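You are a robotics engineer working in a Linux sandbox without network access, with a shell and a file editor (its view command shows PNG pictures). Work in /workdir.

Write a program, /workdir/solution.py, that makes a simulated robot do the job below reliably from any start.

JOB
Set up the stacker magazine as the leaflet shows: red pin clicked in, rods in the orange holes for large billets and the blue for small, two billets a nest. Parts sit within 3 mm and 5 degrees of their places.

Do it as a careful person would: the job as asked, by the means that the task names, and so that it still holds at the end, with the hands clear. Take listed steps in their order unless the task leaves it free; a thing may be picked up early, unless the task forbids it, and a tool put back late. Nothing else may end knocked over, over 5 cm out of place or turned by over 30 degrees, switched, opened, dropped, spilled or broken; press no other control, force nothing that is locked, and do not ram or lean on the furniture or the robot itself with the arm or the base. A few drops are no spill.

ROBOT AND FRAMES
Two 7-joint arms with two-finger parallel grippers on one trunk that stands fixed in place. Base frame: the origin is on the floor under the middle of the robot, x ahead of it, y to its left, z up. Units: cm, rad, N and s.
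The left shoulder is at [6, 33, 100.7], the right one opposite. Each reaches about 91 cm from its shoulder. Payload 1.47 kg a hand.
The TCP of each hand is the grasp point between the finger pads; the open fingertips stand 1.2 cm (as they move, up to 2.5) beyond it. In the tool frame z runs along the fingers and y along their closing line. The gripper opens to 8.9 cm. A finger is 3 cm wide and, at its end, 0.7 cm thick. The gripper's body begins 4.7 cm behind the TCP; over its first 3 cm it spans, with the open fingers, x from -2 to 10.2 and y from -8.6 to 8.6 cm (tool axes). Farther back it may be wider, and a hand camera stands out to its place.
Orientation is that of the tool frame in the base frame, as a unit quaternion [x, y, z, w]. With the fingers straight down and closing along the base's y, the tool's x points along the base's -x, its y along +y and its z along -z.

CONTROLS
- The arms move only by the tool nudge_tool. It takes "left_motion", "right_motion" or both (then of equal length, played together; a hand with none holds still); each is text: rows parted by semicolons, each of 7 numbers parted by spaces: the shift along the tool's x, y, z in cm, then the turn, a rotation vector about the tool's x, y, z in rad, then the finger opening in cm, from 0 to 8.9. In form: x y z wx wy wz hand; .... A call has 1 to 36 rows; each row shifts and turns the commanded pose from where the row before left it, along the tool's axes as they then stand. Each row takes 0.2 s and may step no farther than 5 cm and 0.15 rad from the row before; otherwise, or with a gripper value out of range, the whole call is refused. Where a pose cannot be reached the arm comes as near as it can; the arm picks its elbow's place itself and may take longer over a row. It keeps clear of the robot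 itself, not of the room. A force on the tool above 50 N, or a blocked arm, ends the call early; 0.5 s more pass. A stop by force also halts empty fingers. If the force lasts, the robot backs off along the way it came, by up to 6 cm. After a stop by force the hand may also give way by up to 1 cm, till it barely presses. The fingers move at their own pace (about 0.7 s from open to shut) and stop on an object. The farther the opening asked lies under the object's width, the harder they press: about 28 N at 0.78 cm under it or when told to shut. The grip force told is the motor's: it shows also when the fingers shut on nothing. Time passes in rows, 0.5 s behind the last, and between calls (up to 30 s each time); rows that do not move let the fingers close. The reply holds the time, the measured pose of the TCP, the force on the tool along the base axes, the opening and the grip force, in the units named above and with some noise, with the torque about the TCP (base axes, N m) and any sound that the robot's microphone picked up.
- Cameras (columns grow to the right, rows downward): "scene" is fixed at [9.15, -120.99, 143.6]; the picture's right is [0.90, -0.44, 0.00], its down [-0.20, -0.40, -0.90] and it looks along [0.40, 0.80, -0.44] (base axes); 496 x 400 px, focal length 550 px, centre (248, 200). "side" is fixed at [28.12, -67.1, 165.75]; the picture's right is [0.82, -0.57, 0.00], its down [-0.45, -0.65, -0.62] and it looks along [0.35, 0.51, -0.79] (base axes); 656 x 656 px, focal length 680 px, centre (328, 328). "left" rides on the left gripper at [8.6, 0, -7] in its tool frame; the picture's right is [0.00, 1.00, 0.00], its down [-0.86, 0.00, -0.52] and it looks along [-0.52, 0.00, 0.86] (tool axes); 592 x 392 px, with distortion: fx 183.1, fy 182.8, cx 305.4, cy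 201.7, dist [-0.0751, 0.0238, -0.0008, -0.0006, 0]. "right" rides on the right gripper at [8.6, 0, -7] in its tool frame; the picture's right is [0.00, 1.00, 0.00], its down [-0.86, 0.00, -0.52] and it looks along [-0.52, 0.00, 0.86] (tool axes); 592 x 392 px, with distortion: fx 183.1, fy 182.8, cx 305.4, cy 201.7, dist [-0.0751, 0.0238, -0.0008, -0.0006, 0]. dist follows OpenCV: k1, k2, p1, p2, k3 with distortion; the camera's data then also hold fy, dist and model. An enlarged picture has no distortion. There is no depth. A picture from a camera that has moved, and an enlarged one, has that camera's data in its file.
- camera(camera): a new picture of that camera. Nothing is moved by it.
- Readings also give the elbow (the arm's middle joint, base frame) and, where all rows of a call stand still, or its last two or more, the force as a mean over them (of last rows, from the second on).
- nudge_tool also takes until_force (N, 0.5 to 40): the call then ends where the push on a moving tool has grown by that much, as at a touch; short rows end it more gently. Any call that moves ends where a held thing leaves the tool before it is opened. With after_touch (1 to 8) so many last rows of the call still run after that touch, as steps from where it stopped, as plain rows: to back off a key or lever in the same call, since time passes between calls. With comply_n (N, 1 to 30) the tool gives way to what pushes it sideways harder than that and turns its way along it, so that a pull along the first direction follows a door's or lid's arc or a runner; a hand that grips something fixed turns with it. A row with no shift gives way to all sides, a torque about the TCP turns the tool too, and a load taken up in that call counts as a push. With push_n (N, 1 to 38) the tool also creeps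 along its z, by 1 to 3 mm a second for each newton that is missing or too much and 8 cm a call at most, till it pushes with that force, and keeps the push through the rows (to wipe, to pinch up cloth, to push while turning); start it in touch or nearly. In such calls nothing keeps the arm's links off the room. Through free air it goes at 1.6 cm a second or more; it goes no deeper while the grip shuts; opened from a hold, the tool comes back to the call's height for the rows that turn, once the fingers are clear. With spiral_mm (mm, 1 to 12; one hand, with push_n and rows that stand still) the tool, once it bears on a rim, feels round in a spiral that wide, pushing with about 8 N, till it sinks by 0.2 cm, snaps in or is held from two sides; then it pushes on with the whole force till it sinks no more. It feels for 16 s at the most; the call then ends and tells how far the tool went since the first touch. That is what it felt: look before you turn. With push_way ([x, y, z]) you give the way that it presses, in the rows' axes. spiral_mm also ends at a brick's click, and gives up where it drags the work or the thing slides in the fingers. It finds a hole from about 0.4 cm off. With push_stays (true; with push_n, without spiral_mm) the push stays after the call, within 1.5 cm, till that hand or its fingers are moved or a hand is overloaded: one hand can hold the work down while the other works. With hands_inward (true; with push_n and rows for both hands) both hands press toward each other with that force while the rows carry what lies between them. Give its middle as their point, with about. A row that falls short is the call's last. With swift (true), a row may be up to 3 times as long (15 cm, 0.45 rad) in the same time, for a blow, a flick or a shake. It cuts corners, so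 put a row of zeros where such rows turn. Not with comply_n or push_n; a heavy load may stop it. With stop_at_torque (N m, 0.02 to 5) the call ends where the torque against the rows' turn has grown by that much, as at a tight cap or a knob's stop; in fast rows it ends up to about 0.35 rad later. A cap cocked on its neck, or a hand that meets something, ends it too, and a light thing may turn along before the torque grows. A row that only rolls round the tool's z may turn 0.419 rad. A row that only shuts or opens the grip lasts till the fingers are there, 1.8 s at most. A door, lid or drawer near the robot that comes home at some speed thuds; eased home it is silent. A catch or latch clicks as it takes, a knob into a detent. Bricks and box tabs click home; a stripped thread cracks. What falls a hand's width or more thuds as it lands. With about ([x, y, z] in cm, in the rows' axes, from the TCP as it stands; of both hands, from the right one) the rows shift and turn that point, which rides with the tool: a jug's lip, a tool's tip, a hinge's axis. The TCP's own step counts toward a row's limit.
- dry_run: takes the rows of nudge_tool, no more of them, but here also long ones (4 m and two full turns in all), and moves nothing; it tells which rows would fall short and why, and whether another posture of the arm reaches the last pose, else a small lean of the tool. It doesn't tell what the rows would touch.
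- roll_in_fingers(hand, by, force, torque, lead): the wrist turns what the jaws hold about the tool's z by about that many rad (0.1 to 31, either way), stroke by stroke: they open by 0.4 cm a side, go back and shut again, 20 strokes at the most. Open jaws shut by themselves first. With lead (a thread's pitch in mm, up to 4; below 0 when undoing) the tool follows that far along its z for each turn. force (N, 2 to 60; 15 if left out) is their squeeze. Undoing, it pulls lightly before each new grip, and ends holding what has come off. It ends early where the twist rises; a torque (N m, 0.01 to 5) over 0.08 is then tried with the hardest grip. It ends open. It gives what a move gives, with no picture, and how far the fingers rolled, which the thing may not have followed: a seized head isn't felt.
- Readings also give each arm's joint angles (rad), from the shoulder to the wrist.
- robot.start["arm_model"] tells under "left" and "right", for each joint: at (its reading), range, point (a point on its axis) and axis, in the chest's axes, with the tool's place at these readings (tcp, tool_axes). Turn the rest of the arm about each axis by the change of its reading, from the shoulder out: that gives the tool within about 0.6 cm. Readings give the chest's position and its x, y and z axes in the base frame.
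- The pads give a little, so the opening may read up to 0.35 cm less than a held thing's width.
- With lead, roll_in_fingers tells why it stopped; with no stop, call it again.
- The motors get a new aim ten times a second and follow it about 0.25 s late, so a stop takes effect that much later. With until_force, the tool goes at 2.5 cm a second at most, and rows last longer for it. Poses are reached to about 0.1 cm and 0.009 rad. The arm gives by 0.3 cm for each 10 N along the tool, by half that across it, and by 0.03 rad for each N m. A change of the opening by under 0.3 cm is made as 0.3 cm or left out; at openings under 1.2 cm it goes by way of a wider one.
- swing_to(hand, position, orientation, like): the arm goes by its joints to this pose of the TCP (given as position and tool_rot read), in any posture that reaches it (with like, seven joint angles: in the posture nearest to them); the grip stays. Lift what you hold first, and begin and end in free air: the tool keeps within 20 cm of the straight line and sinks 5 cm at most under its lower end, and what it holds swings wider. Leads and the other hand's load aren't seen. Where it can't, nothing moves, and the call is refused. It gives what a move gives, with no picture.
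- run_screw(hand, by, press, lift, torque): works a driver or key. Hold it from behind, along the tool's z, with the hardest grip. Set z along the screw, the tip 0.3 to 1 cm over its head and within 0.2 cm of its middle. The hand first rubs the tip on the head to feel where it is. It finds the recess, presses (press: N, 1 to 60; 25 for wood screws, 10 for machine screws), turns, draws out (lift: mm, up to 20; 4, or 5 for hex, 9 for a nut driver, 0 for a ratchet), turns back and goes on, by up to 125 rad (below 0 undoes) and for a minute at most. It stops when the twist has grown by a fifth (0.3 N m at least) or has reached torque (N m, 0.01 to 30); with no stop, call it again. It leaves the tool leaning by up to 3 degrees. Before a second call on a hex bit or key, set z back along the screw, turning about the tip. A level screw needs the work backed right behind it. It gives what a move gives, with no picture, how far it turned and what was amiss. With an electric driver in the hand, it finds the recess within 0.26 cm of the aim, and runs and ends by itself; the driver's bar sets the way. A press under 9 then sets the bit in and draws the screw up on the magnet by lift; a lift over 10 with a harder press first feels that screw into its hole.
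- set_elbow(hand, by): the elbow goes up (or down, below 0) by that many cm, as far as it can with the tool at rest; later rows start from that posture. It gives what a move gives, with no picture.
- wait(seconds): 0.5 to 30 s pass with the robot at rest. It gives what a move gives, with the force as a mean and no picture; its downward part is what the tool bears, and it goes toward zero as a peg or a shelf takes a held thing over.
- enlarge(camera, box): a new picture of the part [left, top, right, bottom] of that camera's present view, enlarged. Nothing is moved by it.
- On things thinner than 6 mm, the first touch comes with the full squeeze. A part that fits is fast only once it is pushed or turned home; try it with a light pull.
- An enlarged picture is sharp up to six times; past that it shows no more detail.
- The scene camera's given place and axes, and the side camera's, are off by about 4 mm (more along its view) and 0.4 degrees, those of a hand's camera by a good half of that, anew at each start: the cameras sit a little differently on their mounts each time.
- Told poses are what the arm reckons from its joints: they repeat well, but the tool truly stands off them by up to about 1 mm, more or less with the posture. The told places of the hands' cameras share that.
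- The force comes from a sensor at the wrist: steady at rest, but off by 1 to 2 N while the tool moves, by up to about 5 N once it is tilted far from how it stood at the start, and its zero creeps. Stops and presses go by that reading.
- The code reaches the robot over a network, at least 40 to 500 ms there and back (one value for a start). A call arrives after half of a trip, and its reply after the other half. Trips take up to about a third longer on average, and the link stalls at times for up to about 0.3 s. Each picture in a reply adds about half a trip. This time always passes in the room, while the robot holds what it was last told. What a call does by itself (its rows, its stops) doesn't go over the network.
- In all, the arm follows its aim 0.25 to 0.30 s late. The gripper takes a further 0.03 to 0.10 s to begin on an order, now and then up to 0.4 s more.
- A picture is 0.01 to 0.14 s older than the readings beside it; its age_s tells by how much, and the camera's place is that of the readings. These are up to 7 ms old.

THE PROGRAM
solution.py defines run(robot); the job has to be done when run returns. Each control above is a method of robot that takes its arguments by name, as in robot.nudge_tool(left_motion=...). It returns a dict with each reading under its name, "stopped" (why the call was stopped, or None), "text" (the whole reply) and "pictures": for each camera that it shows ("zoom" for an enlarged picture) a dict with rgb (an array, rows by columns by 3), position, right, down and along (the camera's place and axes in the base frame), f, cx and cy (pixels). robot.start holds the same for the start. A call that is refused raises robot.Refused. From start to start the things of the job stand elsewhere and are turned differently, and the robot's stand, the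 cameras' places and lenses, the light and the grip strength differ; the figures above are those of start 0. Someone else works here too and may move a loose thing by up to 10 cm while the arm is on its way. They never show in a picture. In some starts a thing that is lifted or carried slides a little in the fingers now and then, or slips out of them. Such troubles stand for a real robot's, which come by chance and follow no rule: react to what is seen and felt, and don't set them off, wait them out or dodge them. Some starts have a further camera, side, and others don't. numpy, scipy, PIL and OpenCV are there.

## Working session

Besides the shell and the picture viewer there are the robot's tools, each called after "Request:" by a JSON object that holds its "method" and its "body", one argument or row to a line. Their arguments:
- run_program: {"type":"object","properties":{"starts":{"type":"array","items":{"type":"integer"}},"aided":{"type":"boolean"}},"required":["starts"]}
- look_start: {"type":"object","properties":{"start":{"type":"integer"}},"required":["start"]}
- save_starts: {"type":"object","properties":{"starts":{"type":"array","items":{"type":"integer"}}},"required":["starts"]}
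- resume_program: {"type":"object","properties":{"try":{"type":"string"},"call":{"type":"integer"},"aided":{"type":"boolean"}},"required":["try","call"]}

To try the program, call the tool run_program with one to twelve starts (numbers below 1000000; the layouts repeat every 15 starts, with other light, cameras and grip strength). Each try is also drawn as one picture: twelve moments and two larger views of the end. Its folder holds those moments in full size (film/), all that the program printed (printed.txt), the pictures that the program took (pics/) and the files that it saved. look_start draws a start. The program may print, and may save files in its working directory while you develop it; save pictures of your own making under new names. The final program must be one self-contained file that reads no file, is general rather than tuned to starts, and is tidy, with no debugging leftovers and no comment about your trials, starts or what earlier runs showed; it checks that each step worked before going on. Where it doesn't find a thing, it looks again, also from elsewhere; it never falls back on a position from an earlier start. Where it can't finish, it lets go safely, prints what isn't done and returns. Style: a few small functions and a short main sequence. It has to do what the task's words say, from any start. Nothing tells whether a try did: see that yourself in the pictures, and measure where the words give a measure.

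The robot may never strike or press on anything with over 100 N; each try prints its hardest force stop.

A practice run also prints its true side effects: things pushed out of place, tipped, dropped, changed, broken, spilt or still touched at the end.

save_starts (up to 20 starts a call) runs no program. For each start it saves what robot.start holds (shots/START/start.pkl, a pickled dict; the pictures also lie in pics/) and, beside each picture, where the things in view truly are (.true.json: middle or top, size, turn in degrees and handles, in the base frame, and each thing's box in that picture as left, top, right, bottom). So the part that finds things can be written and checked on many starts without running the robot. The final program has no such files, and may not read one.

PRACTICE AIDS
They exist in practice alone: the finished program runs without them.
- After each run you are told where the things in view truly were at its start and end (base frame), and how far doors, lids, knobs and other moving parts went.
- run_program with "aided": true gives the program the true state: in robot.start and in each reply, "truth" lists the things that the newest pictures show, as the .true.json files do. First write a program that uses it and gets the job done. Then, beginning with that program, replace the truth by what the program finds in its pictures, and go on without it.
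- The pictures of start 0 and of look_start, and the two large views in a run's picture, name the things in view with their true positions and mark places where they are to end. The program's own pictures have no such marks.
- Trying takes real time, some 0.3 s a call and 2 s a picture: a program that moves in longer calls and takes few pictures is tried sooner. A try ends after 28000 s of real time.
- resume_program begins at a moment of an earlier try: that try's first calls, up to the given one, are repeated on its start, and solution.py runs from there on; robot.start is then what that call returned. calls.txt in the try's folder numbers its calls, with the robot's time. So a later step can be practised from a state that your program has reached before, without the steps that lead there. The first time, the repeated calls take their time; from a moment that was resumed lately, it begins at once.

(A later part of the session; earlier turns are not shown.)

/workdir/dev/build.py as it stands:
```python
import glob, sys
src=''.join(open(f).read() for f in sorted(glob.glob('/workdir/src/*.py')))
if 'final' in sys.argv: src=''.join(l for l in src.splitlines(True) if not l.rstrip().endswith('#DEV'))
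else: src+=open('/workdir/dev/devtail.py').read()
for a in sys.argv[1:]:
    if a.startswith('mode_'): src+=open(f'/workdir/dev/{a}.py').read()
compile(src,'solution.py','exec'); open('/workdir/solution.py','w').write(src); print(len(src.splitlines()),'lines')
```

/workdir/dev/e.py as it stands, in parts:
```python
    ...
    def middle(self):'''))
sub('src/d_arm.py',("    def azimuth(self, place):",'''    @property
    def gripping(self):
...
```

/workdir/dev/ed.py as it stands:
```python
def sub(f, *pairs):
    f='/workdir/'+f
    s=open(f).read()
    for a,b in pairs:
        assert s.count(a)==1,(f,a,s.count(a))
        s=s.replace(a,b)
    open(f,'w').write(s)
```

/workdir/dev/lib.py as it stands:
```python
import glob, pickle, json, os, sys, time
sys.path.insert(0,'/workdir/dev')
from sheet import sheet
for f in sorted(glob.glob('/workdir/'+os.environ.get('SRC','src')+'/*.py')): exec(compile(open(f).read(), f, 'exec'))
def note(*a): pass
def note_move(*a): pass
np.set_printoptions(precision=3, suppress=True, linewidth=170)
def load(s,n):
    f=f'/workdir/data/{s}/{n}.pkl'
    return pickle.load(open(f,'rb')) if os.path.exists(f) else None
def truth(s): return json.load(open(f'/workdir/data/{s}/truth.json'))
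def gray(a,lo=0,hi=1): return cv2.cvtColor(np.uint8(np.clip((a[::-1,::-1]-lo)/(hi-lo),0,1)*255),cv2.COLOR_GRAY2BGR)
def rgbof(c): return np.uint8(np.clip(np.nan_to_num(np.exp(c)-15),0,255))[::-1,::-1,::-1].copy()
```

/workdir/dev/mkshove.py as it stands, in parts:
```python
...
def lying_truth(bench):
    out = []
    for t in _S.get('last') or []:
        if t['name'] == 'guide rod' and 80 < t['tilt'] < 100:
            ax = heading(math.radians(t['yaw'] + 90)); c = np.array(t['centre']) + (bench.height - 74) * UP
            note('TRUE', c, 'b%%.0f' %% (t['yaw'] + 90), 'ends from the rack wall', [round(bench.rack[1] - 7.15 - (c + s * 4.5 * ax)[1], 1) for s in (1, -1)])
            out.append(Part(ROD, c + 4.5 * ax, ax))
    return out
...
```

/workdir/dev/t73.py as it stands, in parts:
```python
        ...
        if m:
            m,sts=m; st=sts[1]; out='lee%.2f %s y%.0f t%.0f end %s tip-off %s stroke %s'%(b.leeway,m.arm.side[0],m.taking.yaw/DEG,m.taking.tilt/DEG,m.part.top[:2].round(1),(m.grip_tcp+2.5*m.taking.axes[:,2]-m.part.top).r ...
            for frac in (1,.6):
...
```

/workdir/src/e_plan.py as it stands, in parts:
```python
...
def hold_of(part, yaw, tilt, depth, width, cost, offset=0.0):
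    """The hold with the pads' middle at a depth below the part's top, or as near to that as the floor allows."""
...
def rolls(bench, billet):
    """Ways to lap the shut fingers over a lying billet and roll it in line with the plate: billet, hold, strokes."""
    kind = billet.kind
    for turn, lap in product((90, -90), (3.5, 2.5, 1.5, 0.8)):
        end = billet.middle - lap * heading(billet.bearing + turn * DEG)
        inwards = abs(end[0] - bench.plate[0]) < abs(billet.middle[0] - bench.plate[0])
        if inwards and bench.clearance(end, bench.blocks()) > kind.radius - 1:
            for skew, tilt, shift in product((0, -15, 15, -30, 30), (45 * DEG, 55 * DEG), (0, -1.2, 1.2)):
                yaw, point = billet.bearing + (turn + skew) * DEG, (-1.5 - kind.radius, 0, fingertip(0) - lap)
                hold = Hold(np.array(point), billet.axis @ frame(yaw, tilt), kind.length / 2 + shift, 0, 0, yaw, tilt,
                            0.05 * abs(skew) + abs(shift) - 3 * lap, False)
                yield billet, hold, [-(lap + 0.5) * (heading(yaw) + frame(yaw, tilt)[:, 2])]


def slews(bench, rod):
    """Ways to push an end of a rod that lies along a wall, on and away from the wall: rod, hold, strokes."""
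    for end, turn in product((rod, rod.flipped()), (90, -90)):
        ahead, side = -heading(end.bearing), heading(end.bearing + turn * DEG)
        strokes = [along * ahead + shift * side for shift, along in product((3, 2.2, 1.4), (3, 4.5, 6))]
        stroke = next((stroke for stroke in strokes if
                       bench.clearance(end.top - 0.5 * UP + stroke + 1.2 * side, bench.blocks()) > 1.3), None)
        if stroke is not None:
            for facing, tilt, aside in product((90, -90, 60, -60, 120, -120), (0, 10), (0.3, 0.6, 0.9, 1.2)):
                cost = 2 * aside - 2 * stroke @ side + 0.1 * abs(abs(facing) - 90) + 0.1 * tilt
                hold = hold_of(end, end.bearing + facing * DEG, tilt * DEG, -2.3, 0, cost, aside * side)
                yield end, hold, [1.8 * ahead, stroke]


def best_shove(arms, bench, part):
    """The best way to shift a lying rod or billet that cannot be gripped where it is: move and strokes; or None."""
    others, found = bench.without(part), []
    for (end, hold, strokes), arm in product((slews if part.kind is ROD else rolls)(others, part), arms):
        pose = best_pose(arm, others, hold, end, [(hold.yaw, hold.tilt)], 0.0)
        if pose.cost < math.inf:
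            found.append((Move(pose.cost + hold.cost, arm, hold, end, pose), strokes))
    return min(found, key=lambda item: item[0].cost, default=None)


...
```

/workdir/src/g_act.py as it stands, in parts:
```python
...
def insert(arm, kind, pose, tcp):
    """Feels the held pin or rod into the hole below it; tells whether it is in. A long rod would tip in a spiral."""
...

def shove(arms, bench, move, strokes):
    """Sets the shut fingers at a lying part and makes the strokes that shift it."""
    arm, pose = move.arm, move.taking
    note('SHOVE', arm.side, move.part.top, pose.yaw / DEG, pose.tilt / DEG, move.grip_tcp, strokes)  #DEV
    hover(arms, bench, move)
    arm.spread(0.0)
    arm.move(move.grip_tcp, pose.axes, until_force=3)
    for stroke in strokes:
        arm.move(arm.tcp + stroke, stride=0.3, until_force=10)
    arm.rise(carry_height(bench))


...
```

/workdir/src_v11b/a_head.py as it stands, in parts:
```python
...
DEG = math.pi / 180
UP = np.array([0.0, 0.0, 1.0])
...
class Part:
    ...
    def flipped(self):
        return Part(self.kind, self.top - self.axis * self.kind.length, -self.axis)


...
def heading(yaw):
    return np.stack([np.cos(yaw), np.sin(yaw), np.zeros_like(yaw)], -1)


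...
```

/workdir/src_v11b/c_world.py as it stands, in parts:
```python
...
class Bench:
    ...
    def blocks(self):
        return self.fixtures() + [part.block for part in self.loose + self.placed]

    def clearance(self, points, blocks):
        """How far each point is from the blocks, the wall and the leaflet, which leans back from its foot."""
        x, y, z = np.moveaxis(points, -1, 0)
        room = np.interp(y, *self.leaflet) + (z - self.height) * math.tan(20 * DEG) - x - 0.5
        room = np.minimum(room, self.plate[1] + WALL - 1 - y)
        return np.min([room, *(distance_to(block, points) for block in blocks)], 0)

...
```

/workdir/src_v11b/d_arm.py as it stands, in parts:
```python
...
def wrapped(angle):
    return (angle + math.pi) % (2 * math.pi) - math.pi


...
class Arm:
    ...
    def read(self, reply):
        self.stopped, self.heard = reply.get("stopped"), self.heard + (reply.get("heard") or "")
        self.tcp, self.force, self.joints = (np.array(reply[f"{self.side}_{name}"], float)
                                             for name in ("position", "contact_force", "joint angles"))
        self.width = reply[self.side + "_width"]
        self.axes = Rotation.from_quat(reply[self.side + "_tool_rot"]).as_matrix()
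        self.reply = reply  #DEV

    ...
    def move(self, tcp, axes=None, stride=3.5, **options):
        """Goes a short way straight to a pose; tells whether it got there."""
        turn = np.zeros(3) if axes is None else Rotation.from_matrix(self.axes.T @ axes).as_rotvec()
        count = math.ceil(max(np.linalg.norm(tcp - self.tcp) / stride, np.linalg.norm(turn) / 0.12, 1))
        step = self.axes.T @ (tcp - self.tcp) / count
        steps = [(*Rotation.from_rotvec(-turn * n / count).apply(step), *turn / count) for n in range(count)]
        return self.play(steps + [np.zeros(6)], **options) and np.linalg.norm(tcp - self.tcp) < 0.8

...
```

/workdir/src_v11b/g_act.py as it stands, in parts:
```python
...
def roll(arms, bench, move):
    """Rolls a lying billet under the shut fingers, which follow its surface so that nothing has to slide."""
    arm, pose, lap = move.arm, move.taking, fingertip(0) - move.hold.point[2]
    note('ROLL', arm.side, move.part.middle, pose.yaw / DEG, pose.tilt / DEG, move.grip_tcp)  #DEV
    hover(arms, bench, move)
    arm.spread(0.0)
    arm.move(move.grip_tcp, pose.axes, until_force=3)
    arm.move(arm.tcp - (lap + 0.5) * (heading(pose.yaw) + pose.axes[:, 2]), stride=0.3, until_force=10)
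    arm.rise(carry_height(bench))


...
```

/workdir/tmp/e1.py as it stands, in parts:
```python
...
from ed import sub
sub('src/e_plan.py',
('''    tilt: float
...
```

```bash
cd /workdir; grep -v swing runs/047_start72/log.txt | sed -E 's/  +/ /g' | cut -c1-170 | head -60
```

```text
 #2 shot left
TRUE [73.7 26. 74.82] b180 ends from the rack wall [np.float64(0.6), np.float64(0.6)]
SHOVE left [69.2 26. 74.82] -90.0 0.0 [66.9 24.8 76.97] [array([ 1.8, -0. , -0. ]), array([ 3., -3., 0.])]
 #4 t151 l [66.91 24.78 91.21] y-90 t0 w0.00/0.0 F [-0. 0. 0.] E30
 #5 t158 l [66.89 24.89 76.97] y-90 t-0 w0.00/0.0 F [0. 0. 0.] {'until_force': 3} E30
 #6 t160 l [68.66 24.92 76.94] y-90 t-0 w0.00/0.0 F [-0. -0. 0.] {'until_force': 10} E30
 #7 t164 l [71.68 21.89 76.97] y-90 t-0 w0.00/0.0 F [-0. -0. 0.] {'until_force': 10} E29
 #8 t165 l [71.68 21.89 91.28] y-90 t-0 w0.00/0.0 F [-0. -0. -0.] E29
 #9 t166 l [71.64 21.85 94.62] y-90 t-0 w0.00/0.0 F [-0. -0. 0.] E29
 #11 t170 l [68.02 23.35 96.99] y-0 t30 w8.89/8.9 F [1. 0. 1.] E31
 #12 shot left
TRUE [75.1 25.8 74.82] b183 ends from the rack wall [np.float64(1.1), np.float64(0.6)]
SHOVE left [70.61 25.56 74.82] -87.0 0.0 [68.36 24.55 76.97] [array([ 1.8 , 0.09, -0. ]), array([ 3.15, -2.84, 0. ])]
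 #14 t176 l [68.32 24.52 91.19] y-87 t0 w0.00/0.0 F [ 0. -0. 0.] E30
 #15 t182 l [68.46 24.61 77.01] y-87 t-0 w0.00/0.0 F [-1. -0. 0.] {'until_force': 3} E30
 #16 t184 l [70.25 24.68 77.01] y-87 t-0 w0.00/0.0 F [-0. -0. 0.] {'until_force': 10} E30
 #17 t188 l [73.41 21.84 76.99] y-87 t-0 w0.00/0.0 F [-0. -0. 0.] {'until_force': 10} E29
 #18 t190 l [73.38 21.91 91.36] y-87 t-0 w0.00/0.0 F [-0. -0. 0.] E29
 #19 t191 l [73.36 21.97 94.59] y-87 t0 w0.00/0.0 F [ 0. 0. -0.] E29
 #21 t195 l [67.97 23.37 97.01] y0 t30 w8.89/8.9 F [1. 0. 0.] E31
 #22 shot left
TRUE [77.2 25.6 74.82] b187 ends from the rack wall [np.float64(1.6), np.float64(0.5)]
SHOVE left [72.73 25.05 74.82] -83.0 0.0 [70.49 24.47 76.97] [array([ 1.79, 0.22, -0. ]), array([ 6.13, -0.66, 0. ])]
 #24 t200 l [70.47 24.49 91.23] y-83 t0 w0.00/0.0 F [-0. -0. 0.] E30
 #25 t206 l [70.56 24.45 76.95] y-83 t0 w0.00/0.0 F [-0. -0. 0.] {'until_force': 3} E30
 #26 t209 l [72.3 24.7 76.97] y-83 t0 w0.00/0.0 F [-0. -0. 0.] {'until_force': 10} E30
 #27 t213 l [77.93 24.04 76.99] y-83 t0 w0.00/0.0 F [-0. 0. 0.] {'until_force': 10} E29 left hand out of reach, approached as far as the arm can: row 20 (row 20: the arm 
 #28 t214 l [77.77 24.04 82.62] y-83 t0 w0.00/0.0 F [-0. -0. 0.] E29 left hand out of reach, approached as far as the arm can: row 3 (row 3: the arm is stretched; short b
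 #29 t215 l [77.38 24.1 84.39] y-83 t0 w0.00/0.0 F [-0. 0. -0.] E29 left hand out of reach, approached as far as the arm can: row 1 (row 1: the arm is stretched; short by
 #32 t220 l [68.02 23.33 97. ] y0 t30 w8.89/8.9 F [ 1. -0. 0.] E31
 #33 shot left
TRUE [82.9 25.8 74.82] b187 ends from the rack wall [np.float64(1.4), np.float64(0.3)]
MOVE left rod [87.37 26.35 74.82] y7 t30 w 1.2 -> [60.77 -1.72 74.82] y-45 t30 rise 0.0 cost 4.45 STAGE real 284
 #35 t234 l [85.7 26.13 81.41] y7 t30 w2.65/2.7 F [0. 0. 0.] {'until_force': 8} E29
 #36 t236 l [85.7 26.13 77.39] y7 t30 w2.65/2.7 F [1. 0. 0.] {'until_force': 6} E29
 #37 t238 l [85.79 26.12 77.1 ] y7 t30 w2.65/2.7 F [1. 0. 1.] {'until_force': 3} E29 stopped in row 6 (left hand): the force on the tool changed by as much as was asked
 touch_down stopped in row 6 (left hand): the force on the tool changed by as much as was asked; the commanded pose now lies on the row's line, as far along as the tool g
 #38 t239 l [85.78 26.13 77.11] y7 t30 w2.65/2.7 F [ 6. -0. 0.] E29
 #39 t240 l [85.68 26.15 77.14] y7 t30 w1.20/0.3 F [1. 0. 1.] E29 HELD [-3.69 -0.09 0.79] tilt 90
 #40 t242 l [85.69 26.18 95.15] y7 t30 w1.20/0.3 F [1. 0. 0.] E30 HELD [-3.71 -0.07 0.79] tilt 90
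 #43 t247 l [59.53 -0.6 95.05] y-45 t30 w1.20/0.3 F [ 0. 1. -0.] E27 HELD [-3.75 0.02 0.76] tilt 90
 #44 t255 l [59.44 -0.52 77.14] y-45 t30 w1.20/0.3 F [ 0. 1. -0.] {'until_force': 6} E24 HELD [-3.71 0.03 0.68] tilt 90
 put: short by [-0.13 -0. -0. ]
 #45 t256 l [59.45 -0.52 77.13] y-45 t30 w2.13/2.1 F [0. 1. 0.] E24
 #46 t258 l [59.44 -0.55 91.21] y-46 t30 w2.13/2.1 F [0. 0. 1.] E26
 #47 t259 l [59.56 -0.55 94.79] y-45 t30 w2.13/2.1 F [0. 1. 0.] E27
 #49 t262 l [68.04 23.38 96.99] y-0 t30 w8.89/8.9 F [ 1. -0. 1.] E31
 #50 shot left
TRUE [57.4 1.5 74.82] b135 ends from the rack wall [np.float64(21.9), np.float64(28.3)]
MOVE right rod [54.22 4.68 74.82] y135 t-15 w 1.2 -> [75.5 12.85 84.42] y7 t75 rise 0.0 cost 6.25 real 339
 #55 t277 r [54.74 4.25 81.3 ] y135 t-15 w2.65/2.7 F [0. 0. 0.] {'until_force': 8} E-18
 #56 t279 r [54.88 4. 77.22] y135 t-15 w2.65/2.7 F [ 0. -0. 0.] {'until_force': 6} E-17
 #57 t281 r [54.87 4.04 76.89] y135 t-15 w2.68/2.7 F [ 0. -0. 1.] {'until_force': 3} E-17 stopped in row 5 (right hand): the force on the tool changed by as much as was a
 touch_down stopped in row 5 (right hand): the force on the tool changed by as much as was asked; the commanded pose now lies on the row's line, as far along as the tool 
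 #58 t282 r [54.87 4.04 76.89] y135 t-15 w2.68/2.7 F [ 0. -0. 0.] E-17
 #59 t283 r [54.84 4.07 76.9 ] y135 t-15 w1.20/0.3 F [1. 0. 0.] E-17 HELD [-2.92 -0.02 3.15] tilt 90
 #60 t285 r [54.83 4.02 95.07] y135 t-15 w1.17/0.3 F [ 0. 0. -1.] E-21 HELD [-2.91 0.02 3.11] tilt 90
 #67 t297 r [73.45 12.58 95.01] y7 t75 w1.17/0.3 F [ 0. 0. -1.] E-5 HELD [-3. 0.16 3.13] tilt 180
 #68 shot right
 aim: held off (tool) [0. 0. 0.] drift [0. 0. 0.]
```

```bash
cd /workdir; python - <<'E'
import sys; sys.path.insert(0,'dev')
from ed import sub
s=open('src/e_plan.py').read()
a=s.index('def slews('); b=s.index('def best_shove(')
s=s[:a]+'''def slews(bench, rod):
    """Ways to work an end of a rod away from a wall, by strokes that push it on and roll it aside: rod, hold, path."""
    for end, turn in product((rod, rod.flipped()), (90, -90)):
        wall = end.bearing - wrapped(4 * (end.bearing - bench.plate[3])) / 4
        ahead, side = -heading(wall), heading(wall + turn * DEG)
        if bench.clearance(end.top + UP + 2.5 * side, bench.blocks()) > 1.3:
            stroke = np.array([(1.4, 0), (1.9, 1.4), (1.3, 1.4), (1.3, 0)]) @ [ahead, side]
            path = [*(point + 0.6 * n * ahead for n in range(5) for point in stroke), np.zeros(3)]
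            for facing, tilt, shift in product((90, -90), (0, 10), np.arange(0, 1.3, 0.2)):
                cost = 5 * shift + 0.1 * tilt
                yield end, hold_of(end, wall + facing * DEG, tilt * DEG, -1.9, 0, cost, shift * side), path


'''+s[b:]
s=s.replace('billet, hold, strokes.','billet, hold, path.').replace('move and strokes; or None','the move and its path; or None').replace('(end, hold, strokes)','(end, hold, path)').replace('end, pose), strokes))','end, pose), path))')
open('src/e_plan.py','w').write(s)
sub('src/g_act.py',('def shove(arms, bench, move, strokes):','def shove(arms, bench, move, path):'),('makes the strokes that shift it','takes them along the path that shifts it'),
('move.grip_tcp, strokes)','move.grip_tcp)'),
('''    for stroke in strokes:
        arm.move(arm.tcp + stroke, stride=0.3, until_force=10)
''','''    for tcp in arm.tcp + path:
        arm.move(tcp, stride=0.3, until_force=10)
'''))
sub('dev/t73.py',("m,sts=m; st=sts[1];","m,sts=m; st=sts[-4]+(sts[1]-sts[3])*1.0;"))
sub('dev/mkshove.py',("c = np.array(t['centre']) + (bench.height - 74) * UP","c = np.array(t['centre']) + (bench.height - 74) * UP + (0, bench.rack[1] - round(bench.rack[1]), 0)"),("round(bench.rack[1] - 7.15 - (c + s * 4.5 * ax)[1], 1)","round(float(bench.rack[1] - 7.15 - (c + s * 4.5 * ax)[1]), 1)"))
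E
(python dev/t73.py 0 32 > tmp/a.txt & python dev/t73.py 1 32 > tmp/b.txt; wait); sort -n tmp/a.txt tmp/b.txt | cut -c1-150; python dev/mkshove.py 025_start72 119
```

```text
0 15 [-5.8 24.4 -2.6] d1.0 lee0.15 l y90 t0 end [70.6 15.5] tip-off [ 1.9 -0.5 -0.3] stroke [-4.9 -2.8] -> c10 -> c15 4s
1 16 [ 7.1 24.4 -2.6] d0.9 lee0.15 l y90 t0 end [74.6 16.2] tip-off [-1.9 -1.1 -0.3] stroke [ 4.9 -2.8] -> c5 -> c5 17s
2 17 [-5.4 24.6 -2.6] d0.8 lee0.15 l y-90 t0 end [62.2 21. ] tip-off [-1.9 -1.  -0.3] stroke [ 4.9 -2.8] -> c15 -> NONE 3s
3 18 [-1.5 18.6 -1.9] d0.7 lee0.15 l y-90 t0 end [65.9 10.1] tip-off [-1.9  1.2 -0.3] stroke [4.9 2.8] -> c18 -> NONE 3s
4 19 [-1.3 24.2 -2.6] d1.2 FAIL 1s
5 20 [ 4.5 24.2 -2.6] d1.1 lee0.15 l y90 t0 end [71.9 20.8] tip-off [-1.9 -0.8 -0.3] stroke [ 4.9 -2.8] -> c13 -> c17 2s
6 21 [-4.5 24.5 -2.6] d0.9 lee0.15 l y-90 t0 end [63. 21.] tip-off [-1.9 -1.  -0.3] stroke [ 4.9 -2.8] -> c11 -> NONE 3s
7 22 [ 2.3 18.9 -1.9] d1.0 lee0.15 l y90 t0 end [69.9 30.1] tip-off [-1.9  0.9 -0.3] stroke [4.9 2.8] -> c12 -> c4 9s
8 23 [ 7.7 24.6 -2.6] d0.8 FAIL 1s
9 24 [-5.5 24.4 -2.6] d1.1 lee0.15 l y-90 t0 end [62.  15.6] tip-off [-1.9 -0.6 -0.3] stroke [ 4.9 -2.8] -> c11 -> c15 3s
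10 25 [-7.  24.2 -2.6] d1.2 lee0.15 l y-90 t0 end [60.5 15.3] tip-off [-1.9 -0.2 -0.3] stroke [ 4.9 -2.8] -> c14 -> c17 4s
11 26 [-0.1 18.6 -1.9] d0.7 lee0.15 l y-90 t0 end [67.5 10.1] tip-off [-1.9  1.  -0.3] stroke [4.9 2.8] -> c17 -> NONE 3s
12 27 [ 7.1 24.6 -2.6] d0.8 lee0.15 l y90 t0 end [74.5 26.2] tip-off [-1.9 -1.2 -0.3] stroke [ 4.9 -2.8] -> c12 -> c5 10s
13 28 [ 5.2 24.3 -2.6] d1.1 lee0.15 l y90 t0 end [72.8 10.4] tip-off [-1.9 -0.3 -0.3] stroke [ 4.9 -2.8] -> c14 -> c10 9s
14 29 [-4.2 24.2 -2.6] d1.1 lee0.15 l y-90 t0 end [63.4 20.5] tip-off [-1.9 -0.5 -0.3] stroke [ 4.9 -2.8] -> c9 -> c15 3s
15 15 [ 2.  19.  -1.9] d1.0 lee0.15 l y90 t0 end [69.4 10.6] tip-off [-1.9  0.7 -0.3] stroke [4.9 2.8] -> c12 -> c8 10s
16 16 [-2.8 24.4 -2.6] d0.9 lee0.15 l y-90 t0 end [64.7 16.2] tip-off [-1.9 -1.1 -0.3] stroke [ 4.9 -2.8] -> c11 -> NONE 3s
17 17 [-8.  24.2 -2.6] d1.1 lee0.15 l y-90 t0 end [59.6 20.7] tip-off [-1.9 -0.6 -0.3] stroke [ 4.9 -2.8] -> c14 -> c16 3s
18 18 [ 2.7 24.5 -2.6] d0.8 lee0.15 l y-90 t0 end [70.1 16.1] tip-off [-1.9 -1.  -0.3] stroke [ 4.9 -2.8] -> c18 -> NONE 2s
19 19 [ 2.5 18.8 -1.9] d0.9 lee0.15 l y90 t0 end [70.1 10.4] tip-off [-1.9  0.8 -0.3] stroke [4.9 2.8] -> c14 -> c4 10s
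20 20 [-2.1 24.5 -2.6] d0.8 lee0.15 l y-90 t0 end [65.3 21.2] tip-off [-1.9 -1.1 -0.3] stroke [ 4.9 -2.8] -> c12 -> NONE 3s
21 21 [ 0.5 24.4 -2.6] d1.1 FAIL 1s
22 22 [-7.3 24.7 -2.6] d0.8 lee0.15 l y90 t0 end [69.3 35.8] tip-off [ 1.9 -0.9 -0.3] stroke [-4.9 -2.8] -> c6 -> NONE 3s
23 23 [ 0.8 19.  -1.9] d1.0 lee0.15 l y90 t0 end [68.4  0.7] tip-off [-1.9  0.3 -0.3] stroke [4.9 2.8] -> c13 -> c7 9s
24 24 [-3.2 24.8 -2.6] d0.8 lee0.15 l y-90 t0 end [64.2 16. ] tip-off [-1.9 -1.  -0.3] stroke [ 4.9 -2.8] -> c10 -> NONE 3s
25 25 [-11.   24.7  -2.6] d0.7 lee0.15 l y-90 t0 end [65.5 16.1] tip-off [ 1.9 -1.  -0.3] stroke [-4.9 -2.8] -> c7 -> c7 4s
26 26 [-6.6 24.4 -2.6] d0.9 lee0.15 l y90 t0 end [69.9 15.7] tip-off [ 1.9 -0.7 -0.3] stroke [-4.9 -2.8] -> c8 -> NONE 3s
27 27 [-1.  19.  -1.9] d1.0 lee0.15 l y-90 t0 end [66.4 20.7] tip-off [-1.9  0.5 -0.3] stroke [4.9 2.8] -> c10 -> c7 10s
28 28 [ 5.8 24.3 -2.6] d1.1 FAIL 1s
29 29 [-1.4 24.7 -2.6] d0.6 lee0.15 l y-90 t0 end [66.1 21.2] tip-off [-1.9 -1.2 -0.3] stroke [ 4.9 -2.8] -> c13 -> NONE 2s
30 15 [-2.7 24.6 -2.6] d0.7 lee0.15 l y-90 t0 end [64.7 16.2] tip-off [-1.9 -1.2 -0.3] stroke [ 4.9 -2.8] -> c11 -> NONE 3s
31 16 [-2.6 19.1 -1.9] d1.1 lee0.15 l y-90 t0 end [64.9 10.5] tip-off [-1.9  0.9 -0.3] stroke [4.9 2.8] -> c14 -> c10 8s
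1570 lines
```

Request:
{"method": "resume_program", "body": {
  "try": "025_start72",
  "call": 91,
  "aided": true
}}

```text
start 72: the program ran to its end; ended at 365 s after 125 calls; force stops 0; side effects: none; picture: runs/048_start72/film.png
truly, at the start (base frame, cm): guide rod middle [63.1, 38.6, 78.9], turned -90.0 degrees; guide rod middle [63.1, 34.0, 78.9], turned -90.0 degrees; guide rod middle [63.1, 29.4, 78.9], turned -90.0 degrees; guide rod middle [67.7, 38.6, 78.9], turned -90.0 degrees; guide rod middle [67.7, 34.0, 78.9], turned -90.0 degrees; guide rod middle [67.7, 29.4, 78.9], turned -90.0 degrees; guide rod middle [72.3, 38.6, 78.9], turned -90.0 degrees; guide rod middle [72.3, 34.0, 78.9], turned -90.0 degrees; guide rod middle [72.3, 29.4, 78.9], turned -90.0 degrees; guide rod middle [76.9, 38.6, 78.9], turned -90.0 degrees; guide rod middle [76.9, 34.0, 78.9], turned -90.0 degrees; guide rod middle [76.9, 29.4, 78.9], turned -90.0 degrees; large billet middle [74.4, -36.6, 76.0], turned -109.0 degrees; small billet middle [88.6, -27.0, 76.0], turned -49.0 degrees; large billet middle [86.2, -3.5, 76.0], turned 138.0 degrees; large billet middle [49.5, -30.3, 76.0], turned 94.0 degrees
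truly, at the end (base frame, cm): guide rod middle [63.1, 38.6, 78.9], turned -90.0 degrees; guide rod middle [63.1, 34.0, 78.9], turned -90.0 degrees; guide rod middle [63.1, 29.4, 78.9], turned -90.0 degrees; guide rod middle [67.7, 38.6, 78.9], turned -90.0 degrees; guide rod middle [67.7, 34.0, 78.9], turned -90.0 degrees; guide rod middle [67.7, 29.4, 78.9], turned -90.0 degrees; guide rod middle [72.3, 38.6, 78.9], turned -90.0 degrees; guide rod middle [72.3, 34.0, 78.9], turned -90.0 degrees; guide rod middle [72.3, 29.4, 78.9], turned -90.0 degrees; guide rod middle [75.3, 13.0, 79.7], turned 130.0 degrees; guide rod middle [76.9, 34.0, 78.9], turned -90.0 degrees; guide rod middle [76.9, 29.4, 78.9], turned -90.0 degrees; large billet middle [74.4, -36.6, 76.0], turned -109.0 degrees; small billet middle [88.6, -27.0, 76.0], turned -49.0 degrees; large billet middle [86.2, -3.5, 76.0], turned 138.0 degrees; large billet middle [49.5, -30.3, 76.0], turned 94.0 degrees
```

```bash
cd /workdir; grep -v "swing" runs/048_start72/log.txt | sed -E 's/  +/ /g' | grep "TRUE\|SHOVE\|MOVE\|TROUBLE\|stopped\|reach" | cut -c1-170 | head -40
```

```text
TRUE [73.7 25.77 74.82] b180 ends from the rack wall [0.9, 0.9]
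SHOVE left [69.2 25.77 74.82] -90.37 0.0 [67.29 24.77 76.97]
TRUE [76.7 25.17 74.82] b187 ends from the rack wall [2.0, 0.9]
SHOVE left [72.23 24.62 74.82] -90.37 0.0 [70.35 24.39 76.97]
TRUE [78.7 24.07 74.82] b192 ends from the rack wall [3.5, 1.6]
MOVE left rod [74.3 23.14 74.82] y12 t45 w 1.2 -> [57.59 5.96 74.82] y-90 t45 rise 0.0 cost 6.96 STAGE real 164
 #64 t271 l [74.66 23.18 76.97] y12 t45 w2.68/2.7 F [2. 0. 1.] {'until_force': 3} E19 stopped in row 6 (left hand): the force on the tool changed by as much as was asked
 touch_down stopped in row 6 (left hand): the force on the tool changed by as much as was asked; the commanded pose now lies on the row's line, as far along as the tool g
TRUE [57.5 1.27 74.82] b90 ends from the rack wall [20.9, 29.9]
MOVE left rod [57.5 -3.23 74.82] y-90 t-15 w 1.2 -> [75.5 12.85 84.42] y-15 t75 rise 0.0 cost 5.74 real 228
 #84 t314 l [57.51 -2.43 76.93] y-90 t-15 w2.68/2.7 F [-0. -0. 1.] {'until_force': 3} E16 stopped in row 7 (left hand): the force on the tool changed by as much as was as
 touch_down stopped in row 7 (left hand): the force on the tool changed by as much as was asked; the commanded pose now lies on the row's line, as far along as the tool g
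 #95 t331 l [73.54 13.48 85.59] y-15 t75 w1.17/0.3 F [2. 0. 0.] {'until_force': 8} E26 HELD [-3.31 -0.05 3.07] tilt 1 stopped in row 1 (left hand): the force on the tool 
```

```bash
cd /workdir; python - <<'E'
import sys; sys.path.insert(0,'dev')
from ed import sub
sub('src/e_plan.py',('bench.blocks()) > 1.3:','bench.blocks()) > 0.8:'))
E
grep -n "rolling\|roll(" dev/t62.py dev/t63.py src/*.py; cat dev/t62.py
```

```text
dev/t62.py:29:        r=rolling(arms,b,p)
from lib import *
import lib
W=pickle.load(open('tmp/worlds.pkl','rb'))
class Rb: start=pickle.load(open('shots/0/start.pkl','rb'))
arms=[Arm(Rb,'left'),Arm(Rb,'right')]
part_no=int(sys.argv[1]); N=int(sys.argv[2])
def case(i):
    rng=np.random.default_rng(i); s=15+i%15
    w=W[s]; b=Bench(w['plate']); b.rack=w['rack']; b.leaflet=w['leaflet']
    for a in arms: a.keep_from(b.plate[1]+WALL)
    goals=list(places_to_fill(b,[LARGE,SMALL,LARGE])); b.placed=goals[:13]
    bil=[Part(LARGE if 'large' in n else SMALL,q,UP) for n,q in w['billets']]
    order=rng.permutation(6); k=rng.integers(6); me=bil[order[0]]
    others=[bil[j] for j in order[1:1+k]]; b.loose=others
    for _ in range(100):
        c=me.middle+rng.uniform(2,16)*heading(rng.uniform(0,2*math.pi)); c[2]=b.height+me.kind.radius
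        ax=heading(rng.uniform(0,2*math.pi)); ax[2]=0
        side=np.cross(ax,UP)
        pts=np.array([c+ax*u*2+side*v*me.kind.radius for u in (-1,0,1) for v in (-1,0,1)])
        if b.clearance(pts,b.blocks()).min()>0 and c[0]>48 and abs(c[1]-b.plate[1])<57: break
    p=Part(me.kind,c+2*ax,ax); b.loose=others+[p]
    return s,b,p,[g for g in goals[13:] if g.kind is me.kind][0]
if __name__=='__main__':
  for i in range(1000+part_no,1000+N,2):
    s,b,p,g=case(i); t0=time.time(); p0=p; rolls=0; lee=0
    while lee<0.7 and rolls<9:
        b.leeway=lee; m=plan(arms,b,[p],g)
        if m: break
        r=rolling(arms,b,p)
        if r:
            n=np.cross(p.axis,UP); n*=np.sign(n@heading(r.taking.yaw)); b.forget(p); p=replace(p,top=p.top-(fingertip(0)-r.hold.point[2])*n); b.loose.append(p); rolls+=1
        else: lee+=0.3
    print(i,s,p.kind.name[0],p0.middle[:2].round(1),'b%.0f'%(p.bearing/DEG%180),'plate y %.1f'%b.plate[1],'room %.1f'%(b.clearance(p0.middle,b.without(p).blocks())-2),'FAIL' if m is None else 'ok lee %.1f t%.0f w%.1f'%(b.leeway,m.taking.tilt/DEG,m.hold.width),'ROLLS %d'%rolls if rolls else '',p.middle[:2].round(1),'%.0fs'%(time.time()-t0),flush=True)
```

```bash
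cd /workdir; sed -i 's/r=rolling(arms,b,p)/lee+=0.15; b.leeway=lee; r=best_shove(arms,b,p); r=r and r[0]/; s/        else: lee+=0.3//' dev/t62.py; (timeout 500 python dev/t62.py 0 120 > tmp/a.txt & timeout 500 python dev/t62.py 1 120 > tmp/b.txt; wait); cat tmp/a.txt tmp/b.txt | wc -l; cat tmp/a.txt tmp/b.txt | grep "FAIL\|ROLLS" | cut -c1-140; python dev/build.py final; python -m pyflakes solution.py 2>&1 | head; awk 'length>120' solution.py | head
```

```text
120
1092 27 l [89.4 -3.8] b123 plate y 1.5 room 1.5 FAIL  [89.4 -3.8] 1s
1108 28 l [ 95.4 -42.4] b9 plate y -13.6 room 16.8 FAIL  [ 95.4 -42.4] 1s
1007 17 l [86.4 -3.1] b129 plate y -3.5 room 2.9 ok lee 0.6 t30 w4.0 ROLLS 4 [83.4 -5.5] 12s
1017 27 l [83.5 -2. ] b40 plate y 1.5 room 1.6 FAIL ROLLS 2 [82.5 -0.8] 1s
1037 17 s [ 91.3 -31.4] b125 plate y -3.5 room 13.0 ok lee 0.4 t-25 w3.6 ROLLS 3 [ 85.2 -35.8] 1s
1057 22 l [ 88.6 -38.3] b61 plate y 11.4 room 28.9 ok lee 0.1 t45 w5.2 ROLLS 1 [ 85.5 -36.6] 7s
1063 28 l [ 96.6 -36.2] b126 plate y -13.6 room 15.2 FAIL  [ 96.6 -36.2] 1s
1489 lines
python3.13: No module named pyflakes
        """Points along the wrist's axle. It hangs below a level hand, and slants as the hand turns from the arm's line."""
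    """The best way to shift a lying rod or billet that cannot be gripped where it is: the move and its path; or None."""
```

```bash
cd /workdir; python - <<'E'
import sys; sys.path.insert(0,'dev')
from ed import sub
sub('src/d_arm.py',("It hangs below a level hand, and slants as the hand turns from the arm's line.","It hangs below a level hand, and slants as that turns from the arm."))
sub('src/e_plan.py',("that cannot be gripped where it is: the move and its path; or None.","that cannot be gripped where it is: move and path; or None."))
E
python dev/build.py final; awk 'length>120' solution.py; grep -n "DEV\|note(" solution.py; rm -rf src_v11; cp -r src src_v11; cp solution.py tmp/solution_v11_final.py
```

```text
1489 lines
```

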